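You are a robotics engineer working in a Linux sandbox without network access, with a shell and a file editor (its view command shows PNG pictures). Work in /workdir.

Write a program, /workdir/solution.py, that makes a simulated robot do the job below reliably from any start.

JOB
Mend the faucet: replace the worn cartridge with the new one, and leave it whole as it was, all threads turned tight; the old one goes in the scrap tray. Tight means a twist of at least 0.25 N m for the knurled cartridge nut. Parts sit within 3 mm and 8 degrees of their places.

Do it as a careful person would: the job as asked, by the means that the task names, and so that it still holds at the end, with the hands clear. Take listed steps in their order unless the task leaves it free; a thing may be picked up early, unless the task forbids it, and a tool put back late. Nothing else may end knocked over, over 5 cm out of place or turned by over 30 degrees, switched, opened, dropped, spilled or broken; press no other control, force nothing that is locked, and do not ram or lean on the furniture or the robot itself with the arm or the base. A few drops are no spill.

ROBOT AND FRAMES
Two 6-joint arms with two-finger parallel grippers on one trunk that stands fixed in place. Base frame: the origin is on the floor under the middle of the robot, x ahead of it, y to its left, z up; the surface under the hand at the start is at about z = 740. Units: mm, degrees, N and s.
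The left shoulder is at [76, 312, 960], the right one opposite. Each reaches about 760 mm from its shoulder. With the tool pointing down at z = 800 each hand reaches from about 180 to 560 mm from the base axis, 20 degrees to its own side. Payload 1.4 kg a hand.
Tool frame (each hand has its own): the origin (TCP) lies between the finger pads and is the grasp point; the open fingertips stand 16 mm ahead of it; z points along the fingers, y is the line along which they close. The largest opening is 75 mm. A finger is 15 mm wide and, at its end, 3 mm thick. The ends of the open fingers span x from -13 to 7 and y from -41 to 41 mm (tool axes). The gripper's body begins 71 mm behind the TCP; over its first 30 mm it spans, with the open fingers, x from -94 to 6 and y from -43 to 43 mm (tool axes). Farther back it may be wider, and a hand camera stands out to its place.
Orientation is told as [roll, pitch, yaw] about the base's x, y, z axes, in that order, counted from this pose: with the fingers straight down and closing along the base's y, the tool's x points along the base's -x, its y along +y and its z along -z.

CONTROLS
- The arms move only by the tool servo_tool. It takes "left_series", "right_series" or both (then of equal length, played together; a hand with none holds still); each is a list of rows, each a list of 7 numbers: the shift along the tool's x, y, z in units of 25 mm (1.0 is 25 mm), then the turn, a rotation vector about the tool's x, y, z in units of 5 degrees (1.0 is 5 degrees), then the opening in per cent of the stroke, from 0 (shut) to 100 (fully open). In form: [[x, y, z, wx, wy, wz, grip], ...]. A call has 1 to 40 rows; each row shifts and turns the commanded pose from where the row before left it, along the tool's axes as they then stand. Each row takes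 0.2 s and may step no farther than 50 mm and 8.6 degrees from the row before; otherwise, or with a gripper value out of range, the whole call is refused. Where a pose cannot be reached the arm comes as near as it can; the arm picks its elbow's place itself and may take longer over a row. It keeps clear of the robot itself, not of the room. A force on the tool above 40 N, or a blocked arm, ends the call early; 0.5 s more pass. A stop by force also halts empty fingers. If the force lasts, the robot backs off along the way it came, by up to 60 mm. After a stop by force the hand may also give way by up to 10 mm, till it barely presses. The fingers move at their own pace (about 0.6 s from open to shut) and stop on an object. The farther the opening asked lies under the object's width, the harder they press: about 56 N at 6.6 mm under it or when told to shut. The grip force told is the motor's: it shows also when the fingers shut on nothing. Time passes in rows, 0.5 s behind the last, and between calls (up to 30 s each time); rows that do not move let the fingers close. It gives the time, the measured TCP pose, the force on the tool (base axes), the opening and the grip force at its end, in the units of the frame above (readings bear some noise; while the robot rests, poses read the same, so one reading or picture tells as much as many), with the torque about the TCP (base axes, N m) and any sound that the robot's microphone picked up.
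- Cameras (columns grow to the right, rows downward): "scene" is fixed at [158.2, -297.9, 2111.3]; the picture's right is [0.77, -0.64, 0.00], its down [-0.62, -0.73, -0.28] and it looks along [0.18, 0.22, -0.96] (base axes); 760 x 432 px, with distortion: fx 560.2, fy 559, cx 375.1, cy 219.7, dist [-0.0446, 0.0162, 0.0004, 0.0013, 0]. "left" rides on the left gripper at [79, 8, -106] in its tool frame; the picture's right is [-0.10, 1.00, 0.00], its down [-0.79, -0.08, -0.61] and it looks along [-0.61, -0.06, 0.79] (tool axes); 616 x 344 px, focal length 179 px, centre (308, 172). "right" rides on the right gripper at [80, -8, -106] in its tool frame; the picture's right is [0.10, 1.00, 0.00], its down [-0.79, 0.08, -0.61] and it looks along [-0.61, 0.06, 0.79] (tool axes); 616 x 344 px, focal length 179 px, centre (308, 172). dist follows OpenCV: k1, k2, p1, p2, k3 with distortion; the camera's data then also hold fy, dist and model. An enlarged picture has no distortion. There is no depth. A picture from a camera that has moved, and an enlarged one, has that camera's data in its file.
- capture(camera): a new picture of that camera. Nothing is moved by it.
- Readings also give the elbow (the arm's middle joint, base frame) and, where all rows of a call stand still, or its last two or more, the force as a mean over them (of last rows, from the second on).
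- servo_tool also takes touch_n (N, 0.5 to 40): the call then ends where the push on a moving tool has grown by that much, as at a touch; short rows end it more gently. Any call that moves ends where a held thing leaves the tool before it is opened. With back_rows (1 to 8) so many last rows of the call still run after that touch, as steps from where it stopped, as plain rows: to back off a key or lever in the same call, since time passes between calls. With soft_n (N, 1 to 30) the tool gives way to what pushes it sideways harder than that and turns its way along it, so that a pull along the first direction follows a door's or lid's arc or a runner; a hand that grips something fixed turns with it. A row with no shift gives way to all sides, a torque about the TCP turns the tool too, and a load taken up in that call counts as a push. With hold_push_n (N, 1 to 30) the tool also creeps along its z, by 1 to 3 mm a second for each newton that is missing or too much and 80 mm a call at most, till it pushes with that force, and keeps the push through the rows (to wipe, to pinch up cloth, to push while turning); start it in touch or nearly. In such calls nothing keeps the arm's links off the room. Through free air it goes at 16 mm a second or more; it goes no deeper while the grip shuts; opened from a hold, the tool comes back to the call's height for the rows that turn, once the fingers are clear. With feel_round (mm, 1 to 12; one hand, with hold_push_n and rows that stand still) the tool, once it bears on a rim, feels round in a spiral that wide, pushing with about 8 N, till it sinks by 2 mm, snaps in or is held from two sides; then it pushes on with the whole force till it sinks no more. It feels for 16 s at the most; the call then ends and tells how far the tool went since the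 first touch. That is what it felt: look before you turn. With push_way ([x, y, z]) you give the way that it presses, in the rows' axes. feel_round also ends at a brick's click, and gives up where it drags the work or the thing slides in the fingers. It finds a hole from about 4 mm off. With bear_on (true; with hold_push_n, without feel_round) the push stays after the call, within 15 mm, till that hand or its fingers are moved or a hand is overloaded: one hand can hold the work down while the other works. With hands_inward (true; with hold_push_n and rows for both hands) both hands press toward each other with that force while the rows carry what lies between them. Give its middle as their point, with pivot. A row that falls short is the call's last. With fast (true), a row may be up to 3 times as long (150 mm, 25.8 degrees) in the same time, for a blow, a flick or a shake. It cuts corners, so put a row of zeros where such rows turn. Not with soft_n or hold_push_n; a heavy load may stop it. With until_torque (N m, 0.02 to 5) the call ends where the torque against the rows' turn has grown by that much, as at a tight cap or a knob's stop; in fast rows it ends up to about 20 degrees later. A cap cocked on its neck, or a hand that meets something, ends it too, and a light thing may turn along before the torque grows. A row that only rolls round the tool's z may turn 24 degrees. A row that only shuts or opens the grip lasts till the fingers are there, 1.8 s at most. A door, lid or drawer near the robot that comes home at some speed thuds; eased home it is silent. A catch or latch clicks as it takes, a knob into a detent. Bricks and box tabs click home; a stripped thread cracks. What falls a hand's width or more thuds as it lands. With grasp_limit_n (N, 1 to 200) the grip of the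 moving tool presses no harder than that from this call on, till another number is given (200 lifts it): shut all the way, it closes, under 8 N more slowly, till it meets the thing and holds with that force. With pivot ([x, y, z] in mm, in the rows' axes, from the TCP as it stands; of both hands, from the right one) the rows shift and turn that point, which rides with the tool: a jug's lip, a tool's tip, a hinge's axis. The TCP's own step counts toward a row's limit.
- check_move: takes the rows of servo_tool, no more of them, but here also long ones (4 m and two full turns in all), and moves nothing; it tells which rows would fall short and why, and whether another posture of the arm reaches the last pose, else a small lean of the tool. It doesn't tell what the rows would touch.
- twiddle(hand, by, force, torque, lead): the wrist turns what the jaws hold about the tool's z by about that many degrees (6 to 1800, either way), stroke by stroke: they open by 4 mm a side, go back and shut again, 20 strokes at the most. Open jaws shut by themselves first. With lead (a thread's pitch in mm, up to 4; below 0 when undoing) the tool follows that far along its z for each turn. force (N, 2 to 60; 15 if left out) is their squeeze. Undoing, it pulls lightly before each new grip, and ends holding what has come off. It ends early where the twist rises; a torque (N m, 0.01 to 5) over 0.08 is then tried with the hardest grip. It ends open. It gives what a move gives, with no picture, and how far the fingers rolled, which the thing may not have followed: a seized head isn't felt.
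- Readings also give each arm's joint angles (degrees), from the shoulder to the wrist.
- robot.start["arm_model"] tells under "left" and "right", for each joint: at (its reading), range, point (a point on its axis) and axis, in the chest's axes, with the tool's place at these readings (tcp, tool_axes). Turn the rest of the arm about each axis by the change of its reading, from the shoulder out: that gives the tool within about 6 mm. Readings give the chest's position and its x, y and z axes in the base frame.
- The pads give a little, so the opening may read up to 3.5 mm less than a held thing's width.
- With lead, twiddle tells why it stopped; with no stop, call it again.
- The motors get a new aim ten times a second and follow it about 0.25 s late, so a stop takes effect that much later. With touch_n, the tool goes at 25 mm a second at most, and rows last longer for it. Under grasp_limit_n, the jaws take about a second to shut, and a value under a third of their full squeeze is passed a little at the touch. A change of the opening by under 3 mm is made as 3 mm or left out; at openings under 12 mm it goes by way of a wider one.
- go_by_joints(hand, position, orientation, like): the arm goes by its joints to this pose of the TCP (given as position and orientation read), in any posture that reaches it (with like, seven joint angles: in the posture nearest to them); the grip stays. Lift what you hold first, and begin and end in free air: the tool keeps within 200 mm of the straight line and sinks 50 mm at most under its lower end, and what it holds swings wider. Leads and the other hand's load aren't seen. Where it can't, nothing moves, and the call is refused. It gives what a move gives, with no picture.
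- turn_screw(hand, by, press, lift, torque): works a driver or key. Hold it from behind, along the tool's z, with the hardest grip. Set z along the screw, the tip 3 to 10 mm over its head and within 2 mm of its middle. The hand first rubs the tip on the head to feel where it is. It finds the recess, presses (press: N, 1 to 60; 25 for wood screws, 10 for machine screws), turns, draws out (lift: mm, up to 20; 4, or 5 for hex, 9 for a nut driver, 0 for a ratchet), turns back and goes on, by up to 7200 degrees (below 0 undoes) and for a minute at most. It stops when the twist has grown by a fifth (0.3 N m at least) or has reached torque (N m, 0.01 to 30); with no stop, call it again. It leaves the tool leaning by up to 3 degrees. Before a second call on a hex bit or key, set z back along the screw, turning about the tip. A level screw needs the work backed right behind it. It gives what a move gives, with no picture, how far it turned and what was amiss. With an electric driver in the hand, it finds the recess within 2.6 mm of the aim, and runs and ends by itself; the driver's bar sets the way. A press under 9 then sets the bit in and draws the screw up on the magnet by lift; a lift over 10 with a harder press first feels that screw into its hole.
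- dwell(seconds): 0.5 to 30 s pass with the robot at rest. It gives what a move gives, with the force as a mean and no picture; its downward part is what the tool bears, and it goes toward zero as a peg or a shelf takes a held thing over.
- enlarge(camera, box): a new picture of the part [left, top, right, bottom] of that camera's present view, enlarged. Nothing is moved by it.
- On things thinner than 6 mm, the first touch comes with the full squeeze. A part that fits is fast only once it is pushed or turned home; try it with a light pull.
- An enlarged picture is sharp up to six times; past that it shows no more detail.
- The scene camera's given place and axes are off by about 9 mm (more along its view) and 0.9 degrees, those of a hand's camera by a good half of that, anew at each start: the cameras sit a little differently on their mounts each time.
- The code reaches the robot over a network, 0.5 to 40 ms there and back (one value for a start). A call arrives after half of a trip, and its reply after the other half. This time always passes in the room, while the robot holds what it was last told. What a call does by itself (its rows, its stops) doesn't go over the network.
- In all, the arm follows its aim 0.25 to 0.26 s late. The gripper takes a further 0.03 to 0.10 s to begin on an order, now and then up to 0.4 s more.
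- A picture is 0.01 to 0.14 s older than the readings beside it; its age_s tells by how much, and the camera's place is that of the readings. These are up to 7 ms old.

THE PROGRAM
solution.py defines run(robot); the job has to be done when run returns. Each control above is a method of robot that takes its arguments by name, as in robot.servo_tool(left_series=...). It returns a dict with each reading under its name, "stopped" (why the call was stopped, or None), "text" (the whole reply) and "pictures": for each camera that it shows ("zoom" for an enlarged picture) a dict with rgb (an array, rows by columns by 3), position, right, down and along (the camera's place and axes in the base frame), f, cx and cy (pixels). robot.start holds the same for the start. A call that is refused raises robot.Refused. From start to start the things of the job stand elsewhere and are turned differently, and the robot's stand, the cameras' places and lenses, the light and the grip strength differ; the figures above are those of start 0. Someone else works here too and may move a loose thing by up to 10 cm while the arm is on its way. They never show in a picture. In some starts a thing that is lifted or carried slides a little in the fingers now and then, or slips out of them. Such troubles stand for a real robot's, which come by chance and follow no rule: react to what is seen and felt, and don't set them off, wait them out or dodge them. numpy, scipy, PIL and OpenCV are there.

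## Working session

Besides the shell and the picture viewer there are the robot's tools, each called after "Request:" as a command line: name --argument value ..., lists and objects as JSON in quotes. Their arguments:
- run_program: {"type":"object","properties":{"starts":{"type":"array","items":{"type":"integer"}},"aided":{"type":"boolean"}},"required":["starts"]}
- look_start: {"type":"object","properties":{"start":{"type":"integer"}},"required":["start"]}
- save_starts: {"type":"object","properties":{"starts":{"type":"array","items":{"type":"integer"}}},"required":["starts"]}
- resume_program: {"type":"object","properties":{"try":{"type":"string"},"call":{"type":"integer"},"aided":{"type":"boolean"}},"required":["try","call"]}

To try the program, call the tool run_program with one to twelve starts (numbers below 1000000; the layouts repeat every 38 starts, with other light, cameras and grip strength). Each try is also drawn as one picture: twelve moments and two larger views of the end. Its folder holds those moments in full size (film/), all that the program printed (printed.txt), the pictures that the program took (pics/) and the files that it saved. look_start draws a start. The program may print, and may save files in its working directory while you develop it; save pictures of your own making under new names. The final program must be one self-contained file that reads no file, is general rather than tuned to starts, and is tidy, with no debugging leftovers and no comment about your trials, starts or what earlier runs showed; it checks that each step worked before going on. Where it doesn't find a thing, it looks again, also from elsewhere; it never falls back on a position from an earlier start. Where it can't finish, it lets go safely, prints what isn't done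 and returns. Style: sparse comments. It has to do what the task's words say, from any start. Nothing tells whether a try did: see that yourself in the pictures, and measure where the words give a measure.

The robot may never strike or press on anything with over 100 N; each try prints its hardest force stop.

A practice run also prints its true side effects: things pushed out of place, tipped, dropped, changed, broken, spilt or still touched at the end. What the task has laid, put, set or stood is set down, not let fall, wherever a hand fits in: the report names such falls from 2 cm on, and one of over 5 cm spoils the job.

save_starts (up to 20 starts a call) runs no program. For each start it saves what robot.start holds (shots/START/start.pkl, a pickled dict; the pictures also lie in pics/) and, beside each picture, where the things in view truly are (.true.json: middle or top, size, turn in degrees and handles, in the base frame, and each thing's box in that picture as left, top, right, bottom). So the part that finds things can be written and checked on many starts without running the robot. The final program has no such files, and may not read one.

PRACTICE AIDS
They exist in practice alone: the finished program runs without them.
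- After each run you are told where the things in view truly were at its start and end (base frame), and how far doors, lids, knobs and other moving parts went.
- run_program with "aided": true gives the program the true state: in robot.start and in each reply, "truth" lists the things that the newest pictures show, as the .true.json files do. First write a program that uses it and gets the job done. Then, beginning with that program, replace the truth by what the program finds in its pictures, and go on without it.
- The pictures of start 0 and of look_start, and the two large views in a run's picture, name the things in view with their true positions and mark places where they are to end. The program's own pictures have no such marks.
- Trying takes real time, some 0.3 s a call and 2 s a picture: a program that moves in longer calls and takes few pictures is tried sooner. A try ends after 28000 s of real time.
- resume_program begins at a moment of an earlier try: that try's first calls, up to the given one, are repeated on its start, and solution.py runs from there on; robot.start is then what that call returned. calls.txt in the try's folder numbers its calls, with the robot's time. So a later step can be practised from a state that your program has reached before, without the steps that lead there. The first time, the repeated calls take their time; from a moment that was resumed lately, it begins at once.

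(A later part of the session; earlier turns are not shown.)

```bash
cd /workdir && cat src/b_vision.py; cat dev/hooks.py; cat dev/lg.sh
```

```text
# ---------------------------------------------------------------- fitting shapes to pictures

Fit = namedtuple('Fit', 'T cov match count score', defaults=(0.0, 0.0, -1.0))


# Greenness and warmth, as differences from the table's.
PALETTE = [
    ('table', 0, 0), ('table', 0.01, -0.09), ('table', 0, 0.2), ('teal', 0.06, -0.27), ('teal', 0.13, -0.45),
    ('grey', -0.16, 0.12), ('grey', -0.2, -0.15), ('green', 0.3, 0), ('blue', -0.18, -0.9), ('red', -0.55, 1.2),
    ('brown', -0.06, 0.75), ('yellow', 0.2, 1.3), ('yellow', 0, 1.6)]


def camera_pose(shot):
    return pose(shot['position'], Rotation.from_matrix(np.transpose([shot['right'], shot['down'], shot['along']])).as_matrix())


class Picture:
    """A picture with its edges and colours. Points are given in the camera's axes."""

    def __init__(self, shot):
        self.rgb = np.asarray(shot['rgb'])[..., :3].astype(np.float32)
        self.f, self.centre = float(shot['f']), np.array([shot['cx'], shot['cy']], float) - 0.5
        self.size = np.array(self.rgb.shape[1::-1])
        self.covered = np.zeros(self.rgb.shape[:2], np.uint8)
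        smooth = cv2.GaussianBlur(16 * np.sqrt(self.rgb * (130 / max(np.median(self.rgb[..., 1]), 30)) + 8), (0, 0), 0.9)
        gx, gy = (cv2.Sobel(smooth, cv2.CV_32F, *d) / 8 for d in ((1, 0), (0, 1)))
        self.tensor = np.dstack([(gx * gx).sum(2), (gx * gy).sum(2), (gy * gy).sum(2)])
        self.maps = {}
        r, g, b = np.log(cv2.GaussianBlur(self.rgb, (0, 0), 0.8) + 10).transpose(2, 0, 1)
        self.hues, self.table_hue = np.dstack([g - (r + b) / 2, r - b]), np.zeros(2)

    def project(self, points):
        return self.centre + self.f * points[..., :2] / np.maximum(points[..., 2:], 1.0)

    def rays(self, pixels):
        flat = (np.asarray(pixels, float) - self.centre) / self.f
        return np.concatenate([flat, np.ones_like(flat[..., :1])], axis=-1)

    def shows(self, pixels, border=3):
        inside = np.all((pixels >= border) & (pixels < self.size - 1 - border), axis=-1)
        return inside & (self.at(self.covered, pixels) == 0)

    def at(self, image, pixels):
        u = np.clip(np.rint(pixels), 0, self.size - 1).astype(int)
        return image[u[..., 1], u[..., 0]]

    def colours(self, points):
        """The name of the colour seen at each point; empty where the picture doesn't show it."""
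        pixels = self.project(points)
        hues = self.at(self.hues, pixels) - self.table_hue
        gaps = [4 * (hues[..., 0] - green) ** 2 + (hues[..., 1] - warm) ** 2 for _, green, warm in PALETTE]
        names = np.array([name for name, _, _ in PALETTE])[np.argmin(gaps, axis=0)]
        return np.where(self.shows(pixels, 1) & (points[..., 2] > 1), names, '')

    def cover(self, corners):
        cv2.fillConvexPoly(self.covered, cv2.convexHull(np.rint(self.project(corners).clip(-9999, 9999)).astype(np.int32)), 1)

    def edge_map(self, blur):
        """Edge strength for eight directions of the normal, spread over `blur` pixels."""
        if blur not in self.maps:
            xx, xy, yy = self.tensor.transpose(2, 0, 1)
            strength = np.sqrt(np.hypot(xx - yy, 2 * xy))
            strength = np.clip(strength - 0.6 * cv2.blur(strength, (9, 9)) - 0.5, 0, None)
            strength = strength / (strength + 2.5) * (self.covered == 0)
            twice = np.arctan2(2 * xy, xx - yy)
            disc = cv2.getStructuringElement(cv2.MORPH_ELLIPSE, (blur | 1, blur | 1))
            layers = [strength * np.clip(np.cos(twice - k * np.pi / 4), 0, 1) ** 3 for k in range(8)]
            self.maps[blur] = np.array([cv2.GaussianBlur(cv2.dilate(layer.astype(np.float32), disc), (0, 0), blur / 2.5)
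                                        for layer in layers])
        return self.maps[blur]

    def edges_along(self, pixels, normals, reach):
        """Offsets and strengths of the edges met along each normal."""
        steps = np.arange(-reach - 1, reach + 1.1, 0.5)
        at = (pixels[:, None] + normals[:, None] * steps[:, None]).astype(np.float32)
        t = cv2.remap(self.tensor, at[..., 0], at[..., 1], cv2.INTER_LINEAR, borderMode=cv2.BORDER_REPLICATE)
        nx, ny = normals[:, :1], normals[:, 1:]
        across = t[..., 0] * nx * nx + 2 * t[..., 1] * nx * ny + t[..., 2] * ny * ny
        g = np.sqrt(np.clip(across, 0, None))
        clean = across > 5 * (t[..., 0] + t[..., 2] - across)
        left, mid, right = g[:, :-4], g[:, 2:-2], g[:, 4:]
        peak = (mid >= g[:, 1:-3]) & (mid > g[:, 3:-1]) & clean[:, 2:-2] & (mid > 1.0)
        offsets = steps[2:-2] + np.clip(0.5 * (right - left) / np.maximum(2 * mid - left - right, 1e-3), -0.5, 0.5)
        return offsets, peak * (mid - 1.0) / (mid + 3.0)


def outline(picture, shape, T, others=()):
    """The visible edge samples of a shape at T; `others` are (shape, pose) that may hide it."""
    back = inv(T)
    e = np.vstack([piece.edges(back[:3, 3]) for piece in shape])
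    e = e[picture.shows(picture.project(apply(T, e[:, :3])))]
    return e[~hidden(e[:, :3], back[:3, 3], [(shape, np.eye(4))] + [(s, back @ S) for s, S in others])]


def linearised(picture, e, T):
    """Pixels and normals of edge samples, and how the pixels move with a step of T."""
    p = apply(T, e[:, :3])
    pixels = picture.project(p)
    by_point = np.zeros((len(p), 2, 3))
    by_point[:, 0, 0] = by_point[:, 1, 1] = 1
    by_point[:, :, 2] = -p[:, :2] / p[:, 2:]
    by_shift = by_point * (picture.f / p[:, 2, None, None]) @ T[:3, :3]
    along = np.einsum('nij,nj->ni', by_shift, e[:, 3:6])
    normals = along[:, ::-1] * (1, -1) / (np.linalg.norm(along, axis=1)[:, None] + 1e-9)
    return pixels, normals, np.concatenate([by_shift, np.radians(np.cross(e[:, None, :3], by_shift))], axis=2)


def guesses(picture, e, T, cov, keep):
    """Poses within the spread `cov` round T at which the edges roughly fit."""
    e = e[np.linspace(0, len(e) - 1, min(len(e), 220)).astype(int)]
    pixels, normals, J = linearised(picture, e, T)
    layer = np.rint(np.arctan2(normals[:, 1], normals[:, 0]) / (np.pi / 8)).astype(int) % 8
    root = np.linalg.cholesky(cov + 1e-6 * np.eye(6))
    sway, axes = np.linalg.eigh(root.T @ np.einsum('nia,nib->ab', J, J) @ root / len(e))
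    sway = np.sqrt(np.clip(sway, 1e-9, None))
    blur = next((b for b in (2, 3, 5, 8) if np.prod(np.maximum(1, 2.5 * sway / b)) < 500), 12)
    draws = np.random.default_rng(0).standard_normal((6, 6000)).T * 1.3

    def scores(z, blur):
        u = pixels + (J.reshape(-1, 6) @ (root @ axes @ z.T)).T.reshape(len(z), -1, 2)
        u = np.clip(np.rint(u), 0, picture.size - 1).astype(int)
        fit = picture.edge_map(blur)[layer, u[..., 1], u[..., 0]] @ e[:, 6] / e[:, 6].sum()
        return fit * np.exp(-0.012 * (z * z).sum(1))

    z = draws * np.minimum(1, sway / blur)
    ranked, found = z[np.argsort(-scores(z, blur))[:400]], []
    while len(ranked) and len(found) < keep:
        best = ranked[0]
        ranked = ranked[np.linalg.norm((ranked - best) * sway, axis=1) > 2.5 * blur]
        for fine in (blur, max(2, blur // 2), 2):
            z = np.vstack([best, best + draws[:300] * np.minimum(0.5, 0.7 * fine / sway)])
            best = z[np.argmax(scores(z, fine))]
        found.append(stepped(T, root @ axes @ best))
    return found


def refine(picture, shape, T, prior, cov, others=()):
    """Pull the shape from T onto the picture's edges, held by the prior pose with its spread."""
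    hold = np.linalg.inv(cov + 1e-6 * np.eye(6))
    for widths in ((3.0, 3.0, 2.0), (2.0, 1.4, 1.4), (1.0, 1.0, 1.0)):
        e = outline(picture, shape, T, others)
        if len(e) < 12:
            return Fit(T, cov)
        pixels, normals, J = linearised(picture, e, T)
        A = np.einsum('ni,nia->na', normals, J)
        offsets, strength = picture.edges_along(pixels, normals, int(3 * widths[0]) + 1)
        away, step = between(prior, T), np.zeros(6)
        for width in widths:
            pull = strength * np.exp(-0.5 * ((offsets - (A @ step)[:, None]) / width) ** 2)
            total = pull.sum(1)
            aim = (pull * offsets).sum(1) / (total + 1e-9)
            met = total / (total + 0.15)
            weight = e[:, 6] * met / (2.5 * width) ** 2
            info = A.T @ (A * weight[:, None]) + hold
            step = np.linalg.solve(info, A.T @ (weight * aim) - hold @ away)
        T = stepped(T, step)
    return Fit(T, np.linalg.inv(info), float(met @ e[:, 6] / e[:, 6].sum()), float(met @ e[:, 6]))


def locate(picture, shape, prior, cov, others=(), keep=3):
    """The best fit of a shape near the prior pose, which is in the camera's axes."""
    best, e = Fit(prior, cov), outline(picture, shape, prior, others)
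    for T in guesses(picture, e, prior, cov, keep) if len(e) >= 12 else ():
        fit = refine(picture, shape, T, prior, cov, others)
        away = between(prior, fit.T)
        score = min(fit.match, fit.count / e[:, 6].sum()) - 0.002 * away @ np.linalg.solve(cov + 1e-6 * np.eye(6), away)
        if score > best.score:
            best = fit._replace(score=score)
    return best


# ================================================================ development only
import time as _time, functools as _ft, traceback as _tb, pickle as _pk
np.set_printoptions(precision=2, suppress=True, linewidth=220)
_LOG = open('log.txt', 'w'); _S = dict(calls=0, pics=0, truth={}, t=0, n=0, t0=_time.time(), depth=0)
def _log(*a):
    print(f"[{_S['calls']:4d} {_S['t']:6.1f}]" + ' ' * _S['depth'], *a, file=_LOG, flush=True)
def _p(T):
    return 'None' if T is None else f'({T[0,3]:.1f},{T[1,3]:.1f},{T[2,3]:.1f} y{yaw_of(T):.1f} t{tilt_of(T):.1f})'
def _tp(T):
    D = T @ pose(turn=TOOL_DOWN); return _p(D)
class _Robot:
    def __init__(s, r): s.r = r; s.start = r.start; s.Refused = r.Refused
    def __getattr__(s, name):
        f = getattr(s.r, name)
        def g(**k):
            _S['calls'] += 1
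            try: d = f(**k)
            except s.r.Refused as e:
                _log('REFUSED', name, e); raise
            _S['t'] = d.get('time_s', _S['t'])
            for a in 'left', 'right': _S.setdefault('force', {})[a] = d.get(a + '_wrist_force')
            if name == 'enlarge': _S['pics'] += 1; _S['shot'] = d['pictures']['zoom']
            for t in d.get('truth', []):
                if 'centre' in t: _S['truth'][t['name']] = t
            if d.get('stopped'): _log('STOP', d['stopped'][:110])
            for l in d['text'].split('\n'):
                if l.startswith('heard') or 'short' in l: _log('TEXT', l[:200])
            return d
        return g
_NAMES = {'nut': 'knurled cartridge nut', 'ring': 'heat limit ring', 'dome': 'faucet dome', 'lever': 'faucet lever'}
def _true(name):
    t = _S['truth'].get(_NAMES.get(name, name))
    return '' if not t else f"TRUE {t['centre'][:2]} foot {t['foot_top_z'][0]} y{wrap(t['yaw'] + 180):.0f} t{t['tilt']}"
def _wrap(cls, name, fmt):
    f = getattr(cls, name)
    def g(self, *a, **k):
        _S['depth'] += 1
        try: r = f(self, *a, **k)
        except Trouble as e:
            _S['depth'] -= 1; _log(name, 'TROUBLE', e); raise
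        _S['depth'] -= 1
        _log(name, fmt(self, r, *a, **k)); return r
    setattr(cls, name, g)
_locate0 = locate; _FITS = []
def locate(picture, shape, prior, cov, others=(), keep=3):
    fit = _locate0(picture, shape, prior, cov, others, keep); _FITS.append((fit, picture, shape, prior, cov, others)); return fit
def _best(tag):
    fit, pic, shape, prior, cov, others = max(_FITS, key=lambda f: f[0].score); n = len(_FITS); _FITS.clear()
    e = outline(pic, shape, fit.T, others)
    _S.setdefault('draw', []).append((_S['calls'], tag, fit.score, pic.project(apply(fit.T, e[:, :3])).astype(np.float32), fit.T, prior, cov))
    return f'n{n} score {fit.score:.2f} match {fit.match:.2f} cnt {fit.count:.0f} d{between(prior, fit.T)}'
_wrap(Arm, 'find_camera', lambda s, r: f'{s.side} {_best("fingers")}')
_wrap(Bench, 'sight', lambda s, r, arm, pic, th, *a: f'{arm.side[0]} {th.name} {r} {_best(th.name)} -> {_p(th.T) if th.at is not None else None} {_true(th.name)}')
_wrap(Bench, 'sight_held', lambda s, r, arm, pic: f'{arm.held.name} {r} {_best("held")} -> {_p(arm.tool @ arm.grasp)} {_true(arm.held.name)}')
_wrap(Bench, 'travel', lambda s, r, arm, T: f'{arm.side[0]} {_tp(T)} err {(arm.tool - T)[:3, 3]}')
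_wrap(Bench, 'find', lambda s, r, th, *a: f'{th.name} flat {th.flat} base {th.base is not None}')
_wrap(Bench, 'find_lug', lambda s, r, th: f'{r} {_p(th.T)} {_true(th.name)}')
_wrap(Bench, 'survey', lambda s, r: f'shift {s.scene_shift} tray {_p(s.tray.T)} new {_p(s.new.T)}')
_wrap(Mender, 'plan', lambda s, r, part, goal: f'{part.name} {r[0].side} {_tp(part.T @ r[1])} stops {r[2] is not None}')
_wrap(Mender, 'close_on', lambda s, r, arm, part, *a: f'{part.name} {r} w {arm.width} tool {_tp(arm.tool)}')
_wrap(Mender, 'pick', lambda s, r, arm, part, g: f'{part.name} {r}')
_wrap(Mender, 'lower', lambda s, r, arm, T: f'{_p(T)}')
_wrap(Mender, 'stroke', lambda s, r, arm: f'{r}')
_wrap(Mender, 'screw', lambda s, r, arm, *a: f'{a} twist {r[0]:.2f} rose {r[1]:.1f} w {arm.width} {_S.pop("tw", "")} {_true("nut")}')
_wrap(Mender, 'bring', lambda s, r, arm, seat, place, *a, **k: f'{np.array(place)} {a} -> {s.offset(arm, seat)}')
_wrap(Mender, 'enter', lambda s, r, arm, seat: f'{arm.held.name} {r}')
_wrap(Mender, 'fit', lambda s, r, part: f'{part.name} at {_p(part.at)} {_true(part.name)} stem {yaw_of(s.new.at):.1f} {_true(s.new.name)}')
_wrap(Mender, 'tighten', lambda s, r: f'{_true("nut")}')
_wrap(Arm, 'press', lambda s, r, f: f'{f} z {s.tool[2, 3]:.1f} F {_S["force"][s.side]} w {s.width}')
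_turn0 = Arm.turn
def _turn(s, *a, **k):
    _turn0(s, *a, **k)
    if s.grip == 0: _S['tw'] = _S.get('tw', '') + f'{s.twist:.2f} '.lstrip('0')
Arm.turn = _turn
_ramp0 = Arm.ramp
def _ramp(s, c, step=25.0):
    _ramp0(s, c, step)
    if step == 6: _log(f'pull lag {s.true(s.command)[0][2, 3] - s.tool[2, 3]:.0f} z {s.tool[2, 3]:.1f} F {_S["force"][s.side]}')
Arm.ramp = _ramp
_settle0 = Arm.settle
def _settle(s, w):
    a, n = norm(s.lag), _S['calls']; _settle0(s, w); _S.setdefault('settle', []).append((_S['calls'], w, a, norm(s.lag), _S['calls'] - n))
Arm.settle = _settle
_follow0 = Arm.follow
def _follow(s, path, free=True):
    a = s.joints.copy(); play = s.play.copy()
    _follow0(s, path, free)
    _S.setdefault('moves', []).append(dict(call=_S['calls'], side=s.side, start=a, path=np.array(path), lead=s.lead.copy(), end=s.joints.copy(), free=free, held=s.held.name if s.held else None, stopped=bool(s.stopped), play=play, grip=s.grip))
Arm.follow = _follow
_chart0 = Bench.chart
def _chart(s, pic, eye):
    _chart0(s, pic, eye); _S['clutter'] = s.clutter
Bench.chart = _chart
_steps0 = Mender.steps
def _steps(s):
    _S['m'] = s
    def mark(name, f):
        def g():
            _log('=====', name); f()
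        return g
    steps = [(n, mark(n, f)) for n, f in _steps0(s)]
    if 'views' in MODE:
        def views():
            V = _S.setdefault('views', [])
            things = {t.name: t.T for t in s.standing()}
            pic, eye = s.overview(); V.append(('scene', _S['calls'], eye, pic.covered, pic.table_hue, things))
            for part in s.dome, s.lever:
                place = part.T[:2, 3] + (30, -40); arm = s.view(place, s.arms)
                pic = s.shoot(arm, np.array([(*place, TABLE)]), 170); V.append((part.name, _S['calls'], arm.eye, pic.covered, pic.table_hue, things))
        steps.insert(6, ('views', mark('views', views)))
    return steps[:STEPS]
Mender.steps = _steps
_run0 = run
def run(robot):
    try: _run0(_Robot(robot))
    except Exception:
        _log(_tb.format_exc()); print(_tb.format_exc()[-700:])
    m = _S.get('m')
    if m: _log('play', m.arms[0].play, 'errors', m.arms[0].errors, m.arms[1].errors)
    _pk.dump({k: _S.get(k) for k in ('draw', 'clutter', 'moves', 'settle', 'views')}, open('dbg.pkl', 'wb'))
    print(f"calls {_S['calls']} pics {_S['pics']} real {_time.time() - _S['t0']:.0f} cpu {_time.process_time():.0f}")
#!/bin/sh
# lg.sh RUN START FROM TO [grep -v pattern]
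grep -v "route vias" /workdir/runs/$1_start$2/log.txt | awk -F'[][ ]+' -v a=${3:-0} -v b=${4:-99999} '$2>=a && $2<=b' | grep -Ev "${5:-zzzz}" | sed -E 's/ match [0-9.]* / /; s/  */ /g; s/^\[ ?([0-9]+) [0-9.]*\]/\1/; s/ n1 score / /; s/ cnt [0-9]+//; s/ d\[[^]]*\]//; s/\.0([],) ])/\1/g' | cut -c1-${W:-150}
```

```bash
cd /workdir && ls runs | tail -15; cat runs/032_start3/printed.txt; echo; cat runs/032_start8/printed.txt; grep -n "=====" runs/032_start3/log.txt | tail -12; tail -n 32 runs/032_start3/log.txt | cut -c1-230
```

```text
030_start7
030_start9
031_start15
032_start0
032_start1
032_start10
032_start11
032_start13
032_start14
032_start18
032_start3
032_start4
032_start5
032_start6
032_start8
put the ring on: the ring does not sit right
put the dome on: no hand can bring the dome where it has to go
put the dome on: no hand can bring the dome where it has to go
put the dome on: no hand can bring the dome where it has to go
put the dome on: no hand can bring the dome where it has to go
put the dome on: no hand can bring the dome where it has to go
put the dome on: no hand can bring the dome where it has to go
Not done: put the dome on; put the lever on
calls 616 pics 86 real 935 cpu 64

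put the worn cartridge in the scrap tray: the arm cannot reach that far
put the worn cartridge in the scrap tray: the arm cannot reach that far
put the worn cartridge in the scrap tray: the arm cannot reach that far
put the worn cartridge in the scrap tray: the arm cannot reach that far
put the worn cartridge in the scrap tray: the arm cannot reach that far
put the worn cartridge in the scrap tray: the arm cannot reach that far
stand back: the arm cannot reach that far
stand back: the arm cannot reach that far
stand back: the arm cannot reach that far
stand back: the arm cannot reach that far
stand back: the arm cannot reach that far
stand back: the arm cannot reach that far
Not done: put the worn cartridge in the scrap tray; views; put the new cartridge on; put the nut on; tighten the nut; put the ring on; put the dome on; put the lever on; take the hands clear
calls 237 pics 32 real 403 cpu 32
112:[ 250  434.1] ===== views
116:[ 256  443.2] ===== put the new cartridge on
164:[ 322  545.3] ===== put the nut on
185:[ 346  582.5] ===== tighten the nut
209:[ 524  886.0] ===== put the ring on
232:[ 555  932.8] ===== put the ring on
265:[ 601  995.8] ===== put the dome on
282:[ 615 1012.9] ===== put the dome on
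285:[ 615 1012.9] ===== put the dome on
288:[ 615 1012.9] ===== put the dome on
291:[ 615 1012.9] ===== put the dome on
294:[ 615 1012.9] ===== put the dome on
[ 604 1000.6]    sight l dome True n1 score 0.71 match 0.71 cnt 164 d[ 2.67  2.79  0.66 -0.05 -0.15  0.04] -> (362.2,279.7,740.0 y-30.0 t0.0) TRUE [369.0, 282.0] foot 740.0 y-30 t0
[ 608 1007.6]   close_on dome False w 74.1 tool (359.6,277.0,836.8 y44.6 t0.3)
[ 608 1007.6]  pick dome False
[ 608 1007.6]  plan dome left (360.1,277.6,759.0 y45.0 t0.0) stops False
[ 610 1009.4]    travel l (360.1,277.6,839.0 y45.0 t0.0) err [ 0.1  -0.19 -0.7 ]
[ 611 1009.4]    sight l dome False n1 score 0.10 match 0.12 cnt 27 d[12.92  1.11  1.44  0.18 -0.58 -0.08] -> (362.2,279.7,740.0 y-30.0 t0.0) TRUE [422.0, 267.0] foot 740.0 y-28 t0
[ 611 1009.4]   close_on dome False w 74.1 tool (360.2,277.4,838.3 y44.9 t0.3)
[ 611 1009.4]  pick dome False
[ 612 1011.2]   travel l (362.2,279.7,900.0 y60.0 t0.0) err [-0.4   0.15 -0.3 ]
[ 614 1012.9]   travel l (421.5,263.0,900.0 y75.0 t0.0) err [-0.67  0.99 -1.79]
[ 615 1012.9]   sight l dome True n1 score 0.76 match 0.76 cnt 177 d[-4.   -4.55  0.33 -0.05  0.02 -0.02] -> (416.0,261.4,740.0 y-30.0 t0.0) TRUE [422.0, 267.0] foot 740.0 y-28 t0
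[ 615 1012.9]  find dome flat True base False
[ 615 1012.9]  plan TROUBLE no hand can bring the dome where it has to go
[ 615 1012.9] fit TROUBLE no hand can bring the dome where it has to go
[ 615 1012.9] ===== put the dome on
[ 615 1012.9]  plan TROUBLE no hand can bring the dome where it has to go
[ 615 1012.9] fit TROUBLE no hand can bring the dome where it has to go
[ 615 1012.9] ===== put the dome on
[ 615 1012.9]  plan TROUBLE no hand can bring the dome where it has to go
[ 615 1012.9] fit TROUBLE no hand can bring the dome where it has to go
[ 615 1012.9] ===== put the dome on
[ 615 1012.9]  plan TROUBLE no hand can bring the dome where it has to go
[ 615 1012.9] fit TROUBLE no hand can bring the dome where it has to go
[ 615 1012.9] ===== put the dome on
[ 615 1012.9]  plan TROUBLE no hand can bring the dome where it has to go
[ 615 1012.9] fit TROUBLE no hand can bring the dome where it has to go
[ 615 1012.9] ===== put the dome on
[ 615 1012.9]  plan TROUBLE no hand can bring the dome where it has to go
[ 615 1012.9] fit TROUBLE no hand can bring the dome where it has to go
[ 616 1025.7] travel l (265.0,440.0,1015.0 y0.0 t0.0) err [0.83 1.1  3.49]
[ 616 1025.7] play [[-0.16 -0.59 -0.95 -0.02 -0.4  -0.12]
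 [ 0.17  0.91  0.04  0.74  0.17  0.5 ]] errors [ 0.67 -0.04 -0.06  1.26 -0.4  -0.54 -0.    0.01  0.   -0.01  0.    0.  ] [-0.79 -0.04  0.84  3.45  0.22  0.33 -0.    0.    0.    0.   -0.    0.  ]
```

```bash
cd /workdir && grep -n "TROUBLE" runs/032_start8/log.txt | head -20 | cut -c1-200; grep -n "=====" runs/032_start8/log.txt | head -20; tail -n 2 runs/032_start8/log.txt
```

```text
102:[ 237  405.4]   travel TROUBLE the arm cannot reach that far
103:[ 237  405.4]  travel TROUBLE the arm cannot reach that far
104:[ 237  405.4] find TROUBLE the arm cannot reach that far
107:[ 237  405.4]   travel TROUBLE the arm cannot reach that far
108:[ 237  405.4]  travel TROUBLE the arm cannot reach that far
109:[ 237  405.4] find TROUBLE the arm cannot reach that far
112:[ 237  405.4]   travel TROUBLE the arm cannot reach that far
113:[ 237  405.4]  travel TROUBLE the arm cannot reach that far
114:[ 237  405.4] find TROUBLE the arm cannot reach that far
117:[ 237  405.4]   travel TROUBLE the arm cannot reach that far
118:[ 237  405.4]  travel TROUBLE the arm cannot reach that far
119:[ 237  405.4] find TROUBLE the arm cannot reach that far
122:[ 237  405.4]   travel TROUBLE the arm cannot reach that far
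123:[ 237  405.4]  travel TROUBLE the arm cannot reach that far
124:[ 237  405.4] find TROUBLE the arm cannot reach that far
127:[ 237  405.4]   travel TROUBLE the arm cannot reach that far
128:[ 237  405.4]  travel TROUBLE the arm cannot reach that far
129:[ 237  405.4] find TROUBLE the arm cannot reach that far
130:[ 237  405.4] travel TROUBLE the arm cannot reach that far
131:[ 237  405.4] travel TROUBLE the arm cannot reach that far
1:[   0    0.0] ===== find the faucet, the new cartridge and the tray
8:[  10    7.7] ===== take the lever off
21:[  30   45.4] ===== take the dome off
35:[  51   78.2] ===== take the ring off
48:[  71  107.1] ===== take the nut off
88:[ 215  369.7] ===== put the worn cartridge in the scrap tray
105:[ 237  405.4] ===== put the worn cartridge in the scrap tray
110:[ 237  405.4] ===== put the worn cartridge in the scrap tray
115:[ 237  405.4] ===== put the worn cartridge in the scrap tray
120:[ 237  405.4] ===== put the worn cartridge in the scrap tray
125:[ 237  405.4] ===== put the worn cartridge in the scrap tray
[ 237  405.4] play [[-0.16 -0.81 -0.29 -0.57 -0.35  0.18]
 [ 0.19  0.81  0.57 -0.14  0.33  0.73]] errors [ 0.85 -3.6   5.49 -6.04  0.77  0.24 -0.06  0.15  0.04 -0.3   0.31  0.03] [0. 0. 0. 0. 0. 0. 0. 0. 0. 0. 0. 0.]
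```

```bash
cd /workdir && sed -n 205,284p runs/032_start3/log.txt | cut -c1-220 | sed -E 's/ match [0-9.]* / /; s/  */ /g'
```

```text
[ 507 867.1] screw (np.float64(-126.0), 21, -10, 0.25) twist 0.87 rose -1.0 w 46.9 .06 .07 .19 .87 TRUE [475.0, 180.0] foot 828.0 y-31 t0
[ 510 869.9] sight l faucet True n1 score 0.71 cnt 363 d[ 0.69 0.37 -0.6 0.07 0.02 0.07] -> (468.5,174.4,740.0 y-0.1 t0.0) 
[ 519 880.5] screw (-24, 1.5, 0, 0.55) twist 0.70 rose -0.4 w 47.4 .18 .43 .51 .70 TRUE [475.0, 180.0] foot 828.0 y-32 t0
[ 524 886.0] tighten TRUE [475.0, 180.0] foot 828.0 y-32 t0
[ 524 886.0] ===== put the ring on
[ 524 886.0] plan ring left (440.4,396.9,758.0 y75.0 t0.0) stops False
[ 526 892.1] travel l (440.4,396.9,838.0 y75.0 t0.0) err [-1.72 -0.53 -2.29]
[ 527 892.1] sight l ring True n1 score 0.79 cnt 97 d[-0.87 0.15 -1.06 -0.02 0.18 0.01] -> (441.2,400.1,740.0 y-0.0 t0.0) TRUE [443.0, 403.0] foot 740.0 y1 t0
[ 530 895.6] sight l ring True n1 score 0.72 cnt 86 d[ 0.13 -0.53 -0.17 0.14 -0.04 -0.03] -> (441.2,399.4,740.0 y-0.0 t0.0) TRUE [443.0, 403.0] foot 740.0 y1 t0
[ 533 899.8] close_on ring True w 32.0 tool (439.1,397.2,757.7 y75.2 t0.3)
[ 535 904.3] pick ring True
[ 536 907.4] travel l (467.7,171.5,905.0 y74.9 t0.0) err [-1.61 0.13 0.86]
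[ 537 907.4] sight_held ring True n2 score 0.75 cnt 67 d[ 0.14 0.29 -0.1 0.47 -0.16 0. ] -> (467.0,174.7,887.8 y0.2 t0.2) TRUE [473.0, 181.0] foot 889.0 y2 t0
[ 537 907.4] sight l faucet True n1 score 0.68 cnt 345 d[ 0.63 -1.2 -0.71 0.18 -0.06 -0.4 ] -> (469.0,174.0,740.0 y-0.2 t0.0) 
[ 538 909.1] bring [ 0 0 44] () -> [ 0.62 0.54 43.64]
[ 539 911.4] bring [ 0. 0. 17.] () -> [-1.12 -0.27 16.95]
[ 540 911.4] sight_held ring True n2 score 0.72 cnt 61 d[-0.45 -0.57 0.66 -1.2 0.24 0.01] -> (467.6,173.6,860.1 y-0.2 t0.6) TRUE [474.0, 179.0] foot 860.0 y1 t0
[ 540 911.4] sight l faucet True n1 score 0.68 cnt 329 d[ 0.02 0.28 -0.62 0.11 -0.05 0.02] -> (468.7,174.0,740.0 y-0.1 t0.0) 
[ 541 912.8] bring [ 0. 0. 17.] () -> [ 1.6 -0.06 16.04]
[ 546 920.1] bring [0. 0. 4.] () -> [-1.66 -0.68 12.6 ]
[ 547 921.9] bring [ 0.25 0.25 17. ] () -> [ 0.95 0.2 20.01]
[ 550 927.1] bring [0.25 0.25 4. ] () -> [-0.05 0.51 2.78]
[ 550 927.1] enter ring [-0.05 0.51]
[ 551 928.8] bring [ -0.05 0.51 -10. ] ((0, 0, 0),) -> [ 0.47 1.13 -0.56]
[ 555 932.8] sight l faucet True n1 score 0.70 cnt 443 d[ 0.23 0.89 0.84 0.05 -0.13 0.05] -> (468.3,174.2,740.0 y-0.1 t0.0) 
[ 555 932.8] sight l ring True n3 score 0.75 cnt 73 d[-0.42 -0.78 -0.91 0.52 -0.49 -0.05] -> (468.1,174.0,846.2 y-0.1 t0.7) TRUE [475.0, 180.0] foot 843.0 y1 t0
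[ 555 932.8] fit TROUBLE the ring does not sit right
[ 555 932.8] ===== put the ring on
[ 555 932.8] plan ring left (467.2,170.9,864.2 y74.9 t0.7) stops False
[ 557 936.7] travel l (467.2,170.9,905.0 y74.9 t0.7) err [-1.45 -1.47 -1.02]
[ 558 936.7] sight l faucet True n1 score 0.71 cnt 450 d[ 0.18 -0.52 -0.46 0.05 0.01 -0.04] -> (468.5,173.7,740.0 y-0.1 t0.0) 
[ 558 936.7] sight l ring True n1 score 0.75 cnt 73 d[-0.12 -0.14 -0.49 0.22 -0.27 -0.01] -> (468.3,173.4,845.8 y-0.1 t1.1) TRUE [475.0, 180.0] foot 843.0 y1 t0
[ 561 939.8] sight l faucet True n1 score 0.71 cnt 433 d[ 0.58 1.34 -0.65 0.09 -0.07 0.07] -> (468.4,174.1,740.0 y-0.1 t0.0) 
[ 561 939.8] sight l ring True n1 score 0.76 cnt 73 d[-0. 0.05 -0.76 -0.33 -0.06 -0.01] -> (468.2,173.8,845.1 y-0.1 t1.0) TRUE [475.0, 180.0] foot 843.0 y1 t0
[ 566 947.3] close_on ring True w 32.0 tool (467.6,170.2,862.3 y75.1 t1.0)
[ 568 950.6] pick ring True
[ 569 953.9] travel l (439.2,397.1,838.0 y75.0 t0.0) err [-1.22 0.58 0.01]
[ 570 953.9] sight_held ring True n2 score 0.71 cnt 65 d[ 0.94 3.28 -1.82 0.61 -0.2 0. ] -> (439.4,403.2,819.3 y-0.1 t0.5) TRUE [442.0, 406.0] foot 819.0 y-1 t1
[ 576 964.2] lower (440.0,400.0,740.0 y0.0 t0.0)
[ 577 964.2] sight l ring True n1 score 0.80 cnt 97 d[-0.03 -0.31 -0.23 0.02 0.03 -0.01] -> (439.1,399.4,740.0 y-0.0 t0.0) TRUE [442.0, 404.0] foot 740.0 y-1 t0
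[ 577 964.2] plan ring left (438.3,396.5,758.0 y75.0 t0.0) stops False
[ 579 966.2] travel l (438.3,396.5,838.0 y75.0 t0.0) err [1.72 0.88 0.9 ]
[ 580 966.2] sight l ring True n1 score 0.78 cnt 94 d[ 0.1 2.41 -0.04 0.08 -0.01 0.04] -> (439.2,401.2,740.0 y0.0 t0.0) TRUE [442.0, 404.0] foot 740.0 y-1 t0
[ 583 969.8] sight l ring True n1 score 0.73 cnt 86 d[-0.2 -0.03 -0.51 0.07 0.04 -0.01] -> (439.1,401.1,740.0 y-0.0 t0.0) TRUE [442.0, 404.0] foot 740.0 y-1 t0
[ 587 975.1] close_on ring True w 32.0 tool (438.9,399.1,758.2 y75.1 t0.1)
[ 589 979.5] pick ring True
[ 590 982.7] travel l (467.6,171.2,905.0 y74.9 t0.0) err [-0.91 -0.88 -1.72]
[ 591 982.7] sight_held ring True n2 score 0.69 cnt 63 d[-0.16 -0.59 -0.65 0.54 -0.14 -0. ] -> (467.3,172.5,884.8 y-0.2 t0.4) TRUE [473.0, 179.0] foot 886.0 y-1 t0
[ 591 982.7] sight l faucet True n1 score 0.68 cnt 341 d[ 0.53 -0.86 -0.88 0.23 -0.1 -0.26] -> (468.5,173.7,740.0 y-0.1 t0.0) 
[ 592 984.2] bring [ 0 0 44] () -> [-1.67 0.13 42.16]
[ 593 986.5] bring [ 0. 0. 17.] () -> [-1.35 0.34 15.88]
[ 594 986.5] sight_held ring True n2 score 0.75 cnt 64 d[-0.1 -0.23 0.05 -0.52 0.17 -0. ] -> (467.0,173.8,858.9 y-0.1 t0.6) TRUE [473.0, 178.0] foot 859.0 y-1 t0
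[ 594 986.5] sight l faucet True n1 score 0.69 cnt 332 d[ 0.48 0.98 -0.2 0.07 -0.03 0.1 ] -> (468.6,174.0,740.0 y-0.1 t0.0) 
[ 595 988.1] bring [ 0. 0. 17.] () -> [ 0.45 -0.61 16.46]
[ 596 990.0] bring [0. 0. 4.] () -> [-0.31 1.25 3.06]
[ 596 990.0] enter ring [-0.31 1.25]
[ 597 991.8] bring [ -0.31 1.25 -10. ] ((0, 0, 0),) -> [ 0.16 0.74 -0.74]
[ 601 995.8] sight l faucet True n1 score 0.70 cnt 443 d[-0.15 -0.33 0.69 -0.05 -0.08 -0.02] -> (468.2,174.0,740.0 y-0.1 t0.0) 
[ 601 995.8] sight l ring True n3 score 0.76 cnt 73 d[-0.15 0.2 0.58 0.37 -0.38 0. ] -> (468.2,174.1,843.5 y-0.1 t0.5) TRUE [475.0, 180.0] foot 843.0 y-1 t0
[ 601 995.8] fit ring at (-0.1,0.1,103.5 y0.0 t0.5) TRUE [475.0, 180.0] foot 843.0 y-1 t0 stem 0.2 TRUE [475.0, 181.0] foot 802.0 y1 t0
[ 601 995.8] ===== put the dome on
[ 601 995.8] plan dome left (357.4,276.4,759.0 y45.0 t0.0) stops False
[ 603 1000.6] travel l (357.4,276.4,839.0 y45.0 t0.0) err [1.38 0.38 1.24]
[ 604 1000.6] sight l dome True n1 score 0.71 cnt 164 d[ 2.67 2.79 0.66 -0.05 -0.15 0.04] -> (362.2,279.7,740.0 y-30.0 t0.0) TRUE [369.0, 282.0] foot 740.0 y-30 t0
[ 608 1007.6] close_on dome False w 74.1 tool (359.6,277.0,836.8 y44.6 t0.3)
[ 608 1007.6] pick dome False
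[ 608 1007.6] plan dome left (360.1,277.6,759.0 y45.0 t0.0) stops False
[ 610 1009.4] travel l (360.1,277.6,839.0 y45.0 t0.0) err [ 0.1 -0.19 -0.7 ]
[ 611 1009.4] sight l dome False n1 score 0.10 cnt 27 d[12.92 1.11 1.44 0.18 -0.58 -0.08] -> (362.2,279.7,740.0 y-30.0 t0.0) TRUE [422.0, 267.0] foot 740.0 y-28 t0
[ 611 1009.4] close_on dome False w 74.1 tool (360.2,277.4,838.3 y44.9 t0.3)
[ 611 1009.4] pick dome False
[ 612 1011.2] travel l (362.2,279.7,900.0 y60.0 t0.0) err [-0.4 0.15 -0.3 ]
[ 614 1012.9] travel l (421.5,263.0,900.0 y75.0 t0.0) err [-0.67 0.99 -1.79]
[ 615 1012.9] sight l dome True n1 score 0.76 cnt 177 d[-4. -4.55 0.33 -0.05 0.02 -0.02] -> (416.0,261.4,740.0 y-30.0 t0.0) TRUE [422.0, 267.0] foot 740.0 y-28 t0
[ 615 1012.9] find dome flat True base False
[ 615 1012.9] plan TROUBLE no hand can bring the dome where it has to go
[ 615 1012.9] fit TROUBLE no hand can bring the dome where it has to go
[ 615 1012.9] ===== put the dome on
[ 615 1012.9] plan TROUBLE no hand can bring the dome where it has to go
[ 615 1012.9] fit TROUBLE no hand can bring the dome where it has to go
```

```bash
cd /workdir && sed -n '1,48p;86,104p' runs/032_start8/log.txt | cut -c1-220 | sed -E 's/ match [0-9.]* / /; s/  */ /g'
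```

```text
[ 0 0.0] ===== find the faucet, the new cartridge and the tray
[ 3 2.0] find_camera left n1 score 0.78 cnt 143 d[ 2.36 2.69 -3.27 0.18 -0.08 -0.28]
[ 6 4.2] find_camera right n1 score 0.78 cnt 149 d[ 7.86 1.94 2.86 -0.03 0.27 0.14]
[ 8 7.7] travel l (433.4,214.3,940.6 y-30.0 t15.0) err [ 0.24 0.98 -0.77]
[ 10 7.7] sight l faucet True n4 score 0.46 cnt 327 d[23.98 0.39 -2.54 1.05 2.7 -0.01] -> (469.4,177.2,740.0 y-8.0 t0.0) 
[ 10 7.7] find faucet flat True base False
[ 10 7.7] survey shift [ 6.93 -20.34 0. ] tray (425.4,-189.1,740.0 y48.8 t0.0) new (556.5,16.5,740.0 y-71.6 t0.0)
[ 10 7.7] ===== take the lever off
[ 10 7.7] plan lever left (468.9,173.6,879.8 y82.0 t9.0) stops False
[ 12 20.3] travel l (468.9,173.6,906.3 y82.0 t9.0) err [ 0.47 -0.99 0.82]
[ 13 20.3] sight l faucet True n1 score 0.40 cnt 288 d[-0.16 -4.57 1.25 -0.78 0.68 -0.56] -> (470.1,176.8,740.0 y-7.9 t0.0) 
[ 13 20.3] sight l lever True n1 score 0.72 cnt 135 d[ 0.39 0.68 -0.43 -0.64 1.77 0.84] -> (470.2,176.9,860.2 y-7.1 t4.0) TRUE [475.0, 216.0] foot 858.0 y0 t3
[ 16 24.9] sight l faucet True n1 score 0.44 cnt 301 d[ 1.33 0.06 2.24 -0.22 0.01 0.18] -> (470.8,176.9,740.0 y-7.9 t0.0) 
[ 16 24.9] sight l lever True n1 score 0.74 cnt 136 d[ 0.16 0.92 -0.42 -0.07 0.93 0.37] -> (471.1,177.2,859.9 y-6.8 t4.5) TRUE [475.0, 216.0] foot 858.0 y0 t3
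[ 19 28.9] close_on lever True w 29.6 tool (471.6,172.8,879.8 y82.9 t8.7)
[ 21 31.6] pick lever True
[ 22 35.4] travel l (396.0,37.7,839.1 y30.0 t12.0) err [-1.57 -0.1 0.45]
[ 23 35.4] sight_held lever True n2 score 0.76 cnt 106 d[-0.02 1.13 -0.15 -0.06 0.42 -0.14] -> (399.1,40.3,820.6 y-60.1 t0.6) TRUE [430.0, 55.0] foot 819.0 y-53 t3
[ 29 45.4] lower (400.0,40.0,740.0 y-60.0 t0.0)
[ 30 45.4] sight l lever True n1 score 0.70 cnt 140 d[-3.74 -0.73 -2.64 -0.48 0.53 -0.45] -> (398.4,41.5,740.0 y-60.5 t0.0) TRUE [429.0, 56.0] foot 740.0 y-53 t0
[ 30 45.4] ===== take the dome off
[ 30 45.4] plan dome left (470.4,173.9,845.0 y82.1 t0.0) stops False
[ 32 50.4] travel l (470.4,173.9,906.0 y82.1 t0.0) err [-0.07 -1.46 0.13]
[ 33 50.4] sight l faucet True n1 score 0.54 cnt 420 d[ 0.13 -1.91 1.38 -0.33 0.22 0.07] -> (471.8,176.6,740.0 y-7.9 t0.0) 
[ 33 50.4] sight l dome True n1 score 0.71 cnt 153 d[-0.63 -0.32 0.53 -0.19 1.15 -0.03] -> (471.6,176.6,826.4 y-7.9 t1.1) TRUE [475.0, 180.0] foot 826.0 y0 t0
[ 36 54.5] sight l faucet True n1 score 0.53 cnt 388 d[ 0.07 -0.27 0.71 -0.26 0.31 0.24] -> (472.9,176.6,740.0 y-7.9 t0.0) 
[ 36 54.5] sight l dome True n1 score 0.70 cnt 138 d[-0.27 -0.18 -0.02 -0.28 0.19 0. ] -> (472.6,176.5,826.4 y-7.9 t1.4) TRUE [475.0, 180.0] foot 826.0 y0 t0
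[ 40 60.5] close_on dome True w 52.0 tool (472.4,173.4,843.5 y82.1 t1.7)
[ 41 63.6] TEXT heard: pop
[ 42 64.3] pick dome True
[ 43 68.0] travel l (398.5,317.4,839.0 y60.0 t0.0) err [-1.51 0.04 -0.21]
[ 44 68.0] sight_held dome True n2 score 0.79 cnt 146 d[-0.01 -0.46 2.35 0.39 -0.06 -0. ] -> (398.2,319.6,822.1 y-29.8 t0.1) TRUE [403.0, 326.0] foot 822.0 y-22 t1
[ 50 78.2] lower (400.0,320.0,740.0 y-30.0 t0.0)
[ 51 78.2] sight l dome True n1 score 0.71 cnt 166 d[-2.15 -2.39 -0.38 -0.89 0.56 0.04] -> (402.3,319.2,740.0 y-30.0 t0.0) TRUE [405.0, 326.0] foot 740.0 y-22 t0
[ 51 78.2] ===== take the ring off
[ 51 78.2] plan ring left (472.5,173.6,861.0 y82.1 t0.0) stops False
[ 53 83.0] travel l (472.5,173.6,905.0 y82.1 t0.0) err [-1.22 0.52 -1.71]
[ 54 83.0] sight l faucet True n1 score 0.64 cnt 451 d[-3.16 -3.89 -0.24 -0.67 1.1 0.09] -> (475.5,175.9,740.0 y-8.0 t0.0) 
[ 54 83.0] sight l ring True n1 score 0.78 cnt 76 d[ 0.15 -0.15 0.67 0.79 0.27 -0. ] -> (475.6,175.9,843.5 y-8.0 t0.8) TRUE [475.0, 180.0] foot 843.0 y0 t0
[ 57 86.6] sight l faucet True n1 score 0.69 cnt 457 d[-1.3 -0.34 0.77 -0.25 0.41 0.2 ] -> (476.5,175.9,740.0 y-7.9 t0.0) 
[ 57 86.6] sight l ring True n1 score 0.75 cnt 74 d[ 0.07 -0.07 0.03 0.07 -0.15 -0.01] -> (476.6,175.9,843.6 y-7.9 t0.8) TRUE [475.0, 180.0] foot 843.0 y0 t0
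[ 60 90.5] close_on ring True w 31.2 tool (475.7,171.1,862.0 y82.2 t0.8)
[ 62 93.7] pick ring True
[ 63 97.2] travel l (317.4,238.5,838.0 y30.0 t0.0) err [-1.24 -1.52 0.79]
[ 64 97.2] sight_held ring True n2 score 0.77 cnt 70 d[ 0.05 3.13 -1.38 0.33 -0.04 0. ] -> (320.8,239.5,820.2 y-60.0 t0.8) TRUE [325.0, 238.0] foot 824.0 y-52 t0
[ 70 107.1] lower (320.0,240.0,740.0 y-60.0 t0.0)
[ 71 107.1] sight l ring True n1 score 0.77 cnt 94 d[-0.27 -2.65 -3.96 -0.78 0.44 -0.01] -> (320.7,239.4,740.0 y-60.0 t0.0) TRUE [324.0, 239.0] foot 740.0 y-52 t0
[ 71 107.1] ===== take the nut off
[ 214 369.7] lower (480.0,400.0,740.0 y0.0 t0.0)
[ 215 369.7] sight l nut True n1 score 0.77 cnt 111 d[-0.77 1.61 0.96 0.11 -0.11 0.05] -> (479.1,400.4,740.0 y0.0 t0.0) TRUE [473.0, 406.0] foot 740.0 y60 t0
[ 215 369.7] ===== put the worn cartridge in the scrap tray
[ 215 369.7] plan worn cartridge left (484.7,178.3,857.5 y-112.2 t0.0) stops True
[ 217 378.6] travel l (484.7,178.3,900.5 y-112.2 t0.0) err [2.08 2.13 4.71]
[ 218 378.6] sight l faucet True n1 score 0.67 cnt 437 d[-3.12 -4.19 -1.81 -0.28 0.71 -0.4 ] -> (484.8,174.9,740.0 y-7.3 t0.0) 
[ 218 378.6] sight l worn cartridge True n1 score 0.66 cnt 154 d[ 0.17 0.36 0.15 0.12 0.11 -0.1 ] -> (484.8,175.0,802.1 y-7.4 t0.2) TRUE [475.0, 181.0] foot 802.0 y0 t0
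[ 221 382.1] sight l faucet True n1 score 0.69 cnt 417 d[-1.38 -2.01 0.13 -0.17 0.22 -0.03] -> (484.8,174.3,740.0 y-7.2 t0.0) 
[ 221 382.1] sight l worn cartridge True n1 score 0.67 cnt 156 d[ 0.02 0.21 0.2 -0.13 0.16 0.05] -> (484.9,174.5,802.3 y-7.3 t0.3) TRUE [475.0, 181.0] foot 802.0 y0 t0
[ 226 388.9] close_on worn cartridge True w 22.8 tool (486.8,176.6,858.1 y-112.3 t0.4)
[ 228 392.1] pick worn cartridge True
[ 229 395.3] travel l (362.1,-37.9,875.5 y-135.0 t0.0) err [-5.9 4.98 -6.95]
[ 230 395.3] sight_held worn cartridge True n2 score 0.67 cnt 168 d[ 0.12 0.9 -0.64 -0.02 0.14 -0.15] -> (353.6,-33.3,812.5 y-30.4 t1.6) TRUE [346.0, -31.0] foot 808.0 y-23 t2
[ 236 405.4] lower (360.0,-40.0,740.0 y-30.0 t0.0)
[ 237 405.4] sight l worn cartridge True n1 score 0.61 cnt 189 d[-0.8 -0.62 1.52 -0.26 0.14 -0.32] -> (357.0,-36.6,740.0 y-30.3 t0.0) TRUE [350.0, -34.0] foot 740.0 y-23 t0
[ 237 405.4] plan worn cartridge right (359.1,-38.8,795.5 y134.7 t0.0) stops False
[ 237 405.4] travel TROUBLE the arm cannot reach that far
[ 237 405.4] travel TROUBLE the arm cannot reach that far
[ 237 405.4] find TROUBLE the arm cannot reach that far
```

```bash
cd /workdir && for d in runs/029_start* runs/030_start* runs/031_start* runs/032_start*; do [ -f $d/log.txt ] && echo "$d $(grep 'sight . faucet' $d/log.txt | head -1 | sed -E 's/.*score ([0-9.]*).*-> /\1 /') $(grep 'sight . faucet' $d/log.txt | tail -1 | sed -E 's/.*-> //') $(tail -1 $d/log.txt | sed -E 's/.*errors //; s/ +/ /g' | cut -c1-45)"; done; sed -n 1,12p dev/pics.py
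```

```text
runs/029_start5 0.52 (422.3,229.1,740.0 y1.6 t0.0)  (422.9,230.4,740.0 y1.0 t0.0)  [ 0.49 -0.75 0.83 0.05 0.48 -0.45 -0.01 -0.03
runs/030_start0 0.56 (515.1,120.0,740.0 y-0.8 t0.0)  (514.6,120.5,740.0 y-0.8 t0.0)  [ 1.99 0.78 -1.15 3.05 2.19 -0.34 -0.01 -0. -
runs/030_start1 0.35 (440.0,347.5,740.0 y180.0 t0.0)  (424.4,329.1,740.0 y1.4 t0.0)  [-0.24 2.39 -3.41 4.49 -1.76 0.48 0.02 0.02 0
runs/030_start10 0.52 (525.7,126.9,740.0 y-1.5 t0.0)  (525.9,126.3,740.0 y-1.7 t0.0)  [-0.93 -0.57 0.77 -0.58 -2.48 1.1 0. -0. -0. 
runs/030_start13 0.56 (470.1,122.6,740.0 y-2.6 t0.0)  (471.3,121.7,740.0 y-2.2 t0.0)  [ 1.13 -0.02 -0.03 0.65 0.3 0.43 0.01 -0. 0. 
runs/030_start14 0.54 (518.6,175.1,740.0 y-1.3 t0.0)  (517.9,175.1,740.0 y-1.3 t0.0)  [ 0.39 -0.08 0.18 1.37 -0.27 0.35 0. -0. -0. 
runs/030_start15 0.56 (415.9,278.8,740.0 y2.7 t0.0)  (415.6,279.2,740.0 y2.3 t0.0)  [-0.5 -1.35 1.9 0.86 -1.76 0.02 0.01 0. 0. -0
runs/030_start18 0.56 (468.9,329.4,740.0 y0.8 t0.0)  (468.5,329.5,740.0 y0.7 t0.0)  [-0.28 -0.93 1.35 0.61 -0.78 -0.15 -0. 0. 0. 
runs/030_start2 0.57 (519.6,331.7,740.0 y-0.8 t0.0)  (520.2,332.3,740.0 y-0.7 t0.0)  [-0.78 -0.5 0.75 0.71 -1.1 0.9 -0. 0. -0.01 -
runs/030_start3 0.55 (468.0,173.5,740.0 y-0.2 t0.0)  (468.2,173.0,740.0 y-0.1 t0.0)  [ 0.86 -0.3 0.38 1.1 -0.24 -0.38 0. -0.01 0.0
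runs/030_start4 0.52 (523.6,124.0,740.0 y-2.0 t0.0)  (524.9,124.1,740.0 y-1.8 t0.0)  [ 1.41 -0.88 1.34 -1.19 1.6 -0.4 -0. -0. 0.01
runs/030_start7 0.59 (517.6,224.6,740.0 y-3.5 t0.0)  (515.8,225.4,740.0 y-3.0 t0.0)  [ 1.19 1.19 -1.89 3.56 1.29 0.89 -0. 0. -0. -
runs/030_start9 0.43 (469.6,175.1,740.0 y-0.6 t0.0)  (470.7,176.1,740.0 y-0.5 t0.0)  [ 1.53 -2.79 4.07 -3.48 0.93 -0.94 -0.02 -0. 
runs/031_start15    dwell lag [ 0.07 -0.79 -0.49 0.13 -0.25 -0.1
runs/032_start0 0.54 (514.4,119.6,740.0 y-1.0 t0.0)  (513.2,120.7,740.0 y-1.4 t0.0)  [ 1.93 0.59 -0.83 2.9 2. -0.42 0. 0. 0. -0.01
runs/032_start1 0.35 (437.5,347.5,740.0 y180.0 t0.0)  (420.8,329.3,740.0 y1.4 t0.0)  [-0.41 2. -2.76 4.28 -1.86 0.34 0.01 0.04 0.0
runs/032_start10 0.53 (529.9,128.0,740.0 y-0.8 t0.0)  (529.9,128.0,740.0 y-0.7 t0.0)  [-1.28 0.09 -0.28 -0.07 -2.89 1.56 -0. 0. -0.
runs/032_start11 0.50 (512.2,225.8,740.0 y-3.3 t0.0)  (511.1,225.7,740.0 y-2.8 t0.0)  [-0.21 1.92 -2.36 6.18 -0.92 0.93 0.01 -0. -0
runs/032_start13 0.57 (467.8,122.7,740.0 y-3.0 t0.0)  (468.4,122.0,740.0 y-3.0 t0.0)  [ 1.22 -0.69 1.11 0.09 0.33 0.38 -0.01 0.01 -
runs/032_start14 0.54 (519.2,173.0,740.0 y-1.5 t0.0)  (518.7,174.9,740.0 y-1.4 t0.0)  [ 0.68 0.07 -0.13 1.44 -0.23 0.52 0.01 -0. -0
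runs/032_start18 0.55 (469.7,329.2,740.0 y0.9 t0.0)  (468.8,329.3,740.0 y0.7 t0.0)  [-0.26 -0.65 0.9 0.88 -0.92 -0.15 0.02 0.01 0
runs/032_start3 0.55 (469.1,174.2,740.0 y-0.1 t0.0)  (468.2,174.0,740.0 y-0.1 t0.0)  [ 0.67 -0.04 -0.06 1.26 -0.4 -0.54 -0. 0.01 0
runs/032_start4 0.51 (519.6,123.5,740.0 y-3.5 t0.0)  (520.6,123.8,740.0 y-3.2 t0.0)  [ 1.54 -1.47 2.18 -1.41 1.52 -1.14 0.01 0.01 
runs/032_start5 0.53 (422.2,228.0,740.0 y1.9 t0.0)  (421.3,229.4,740.0 y1.4 t0.0)  [ 0.4 -0.62 0.6 0.32 0.18 0.03 0.02 0.01 -0. 
runs/032_start6 0.59 (427.3,228.9,740.0 y1.0 t0.0)  (427.6,230.1,740.0 y0.8 t0.0)  [ 0.33 1.51 -2.5 2.49 0.7 -0.12 0.03 0.03 0.0
runs/032_start8 0.46 (469.4,177.2,740.0 y-8.0 t0.0)  (484.8,174.3,740.0 y-7.2 t0.0)  [ 0.85 -3.6 5.49 -6.04 0.77 0.24 -0.06 0.15 0
import sys,glob,os; sys.path.insert(0,'/workdir/dev')
from vt import *
# pics.py RUN START call,call,... [cols] [scale]   pictures taken at those calls, with the fits drawn in
def by_call(run,start):
    D=f'/workdir/runs/{run}_start{start}'
    calls=[l.split() for l in open(D+'/calls.txt')]
    n=[int(c[0]) for c in calls if c[-1]=='enlarge']
    fs=sorted(glob.glob(D+'/pics/*zoom.png'),key=lambda f:int(os.path.basename(f).split('_')[0]))
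    return dict(zip(n,fs))
def load(f):
    d=json.load(open(f[:-4]+'.json')); d['rgb']=np.array(Image.open(f).convert('RGB')); return d
if __name__=='__main__':
```

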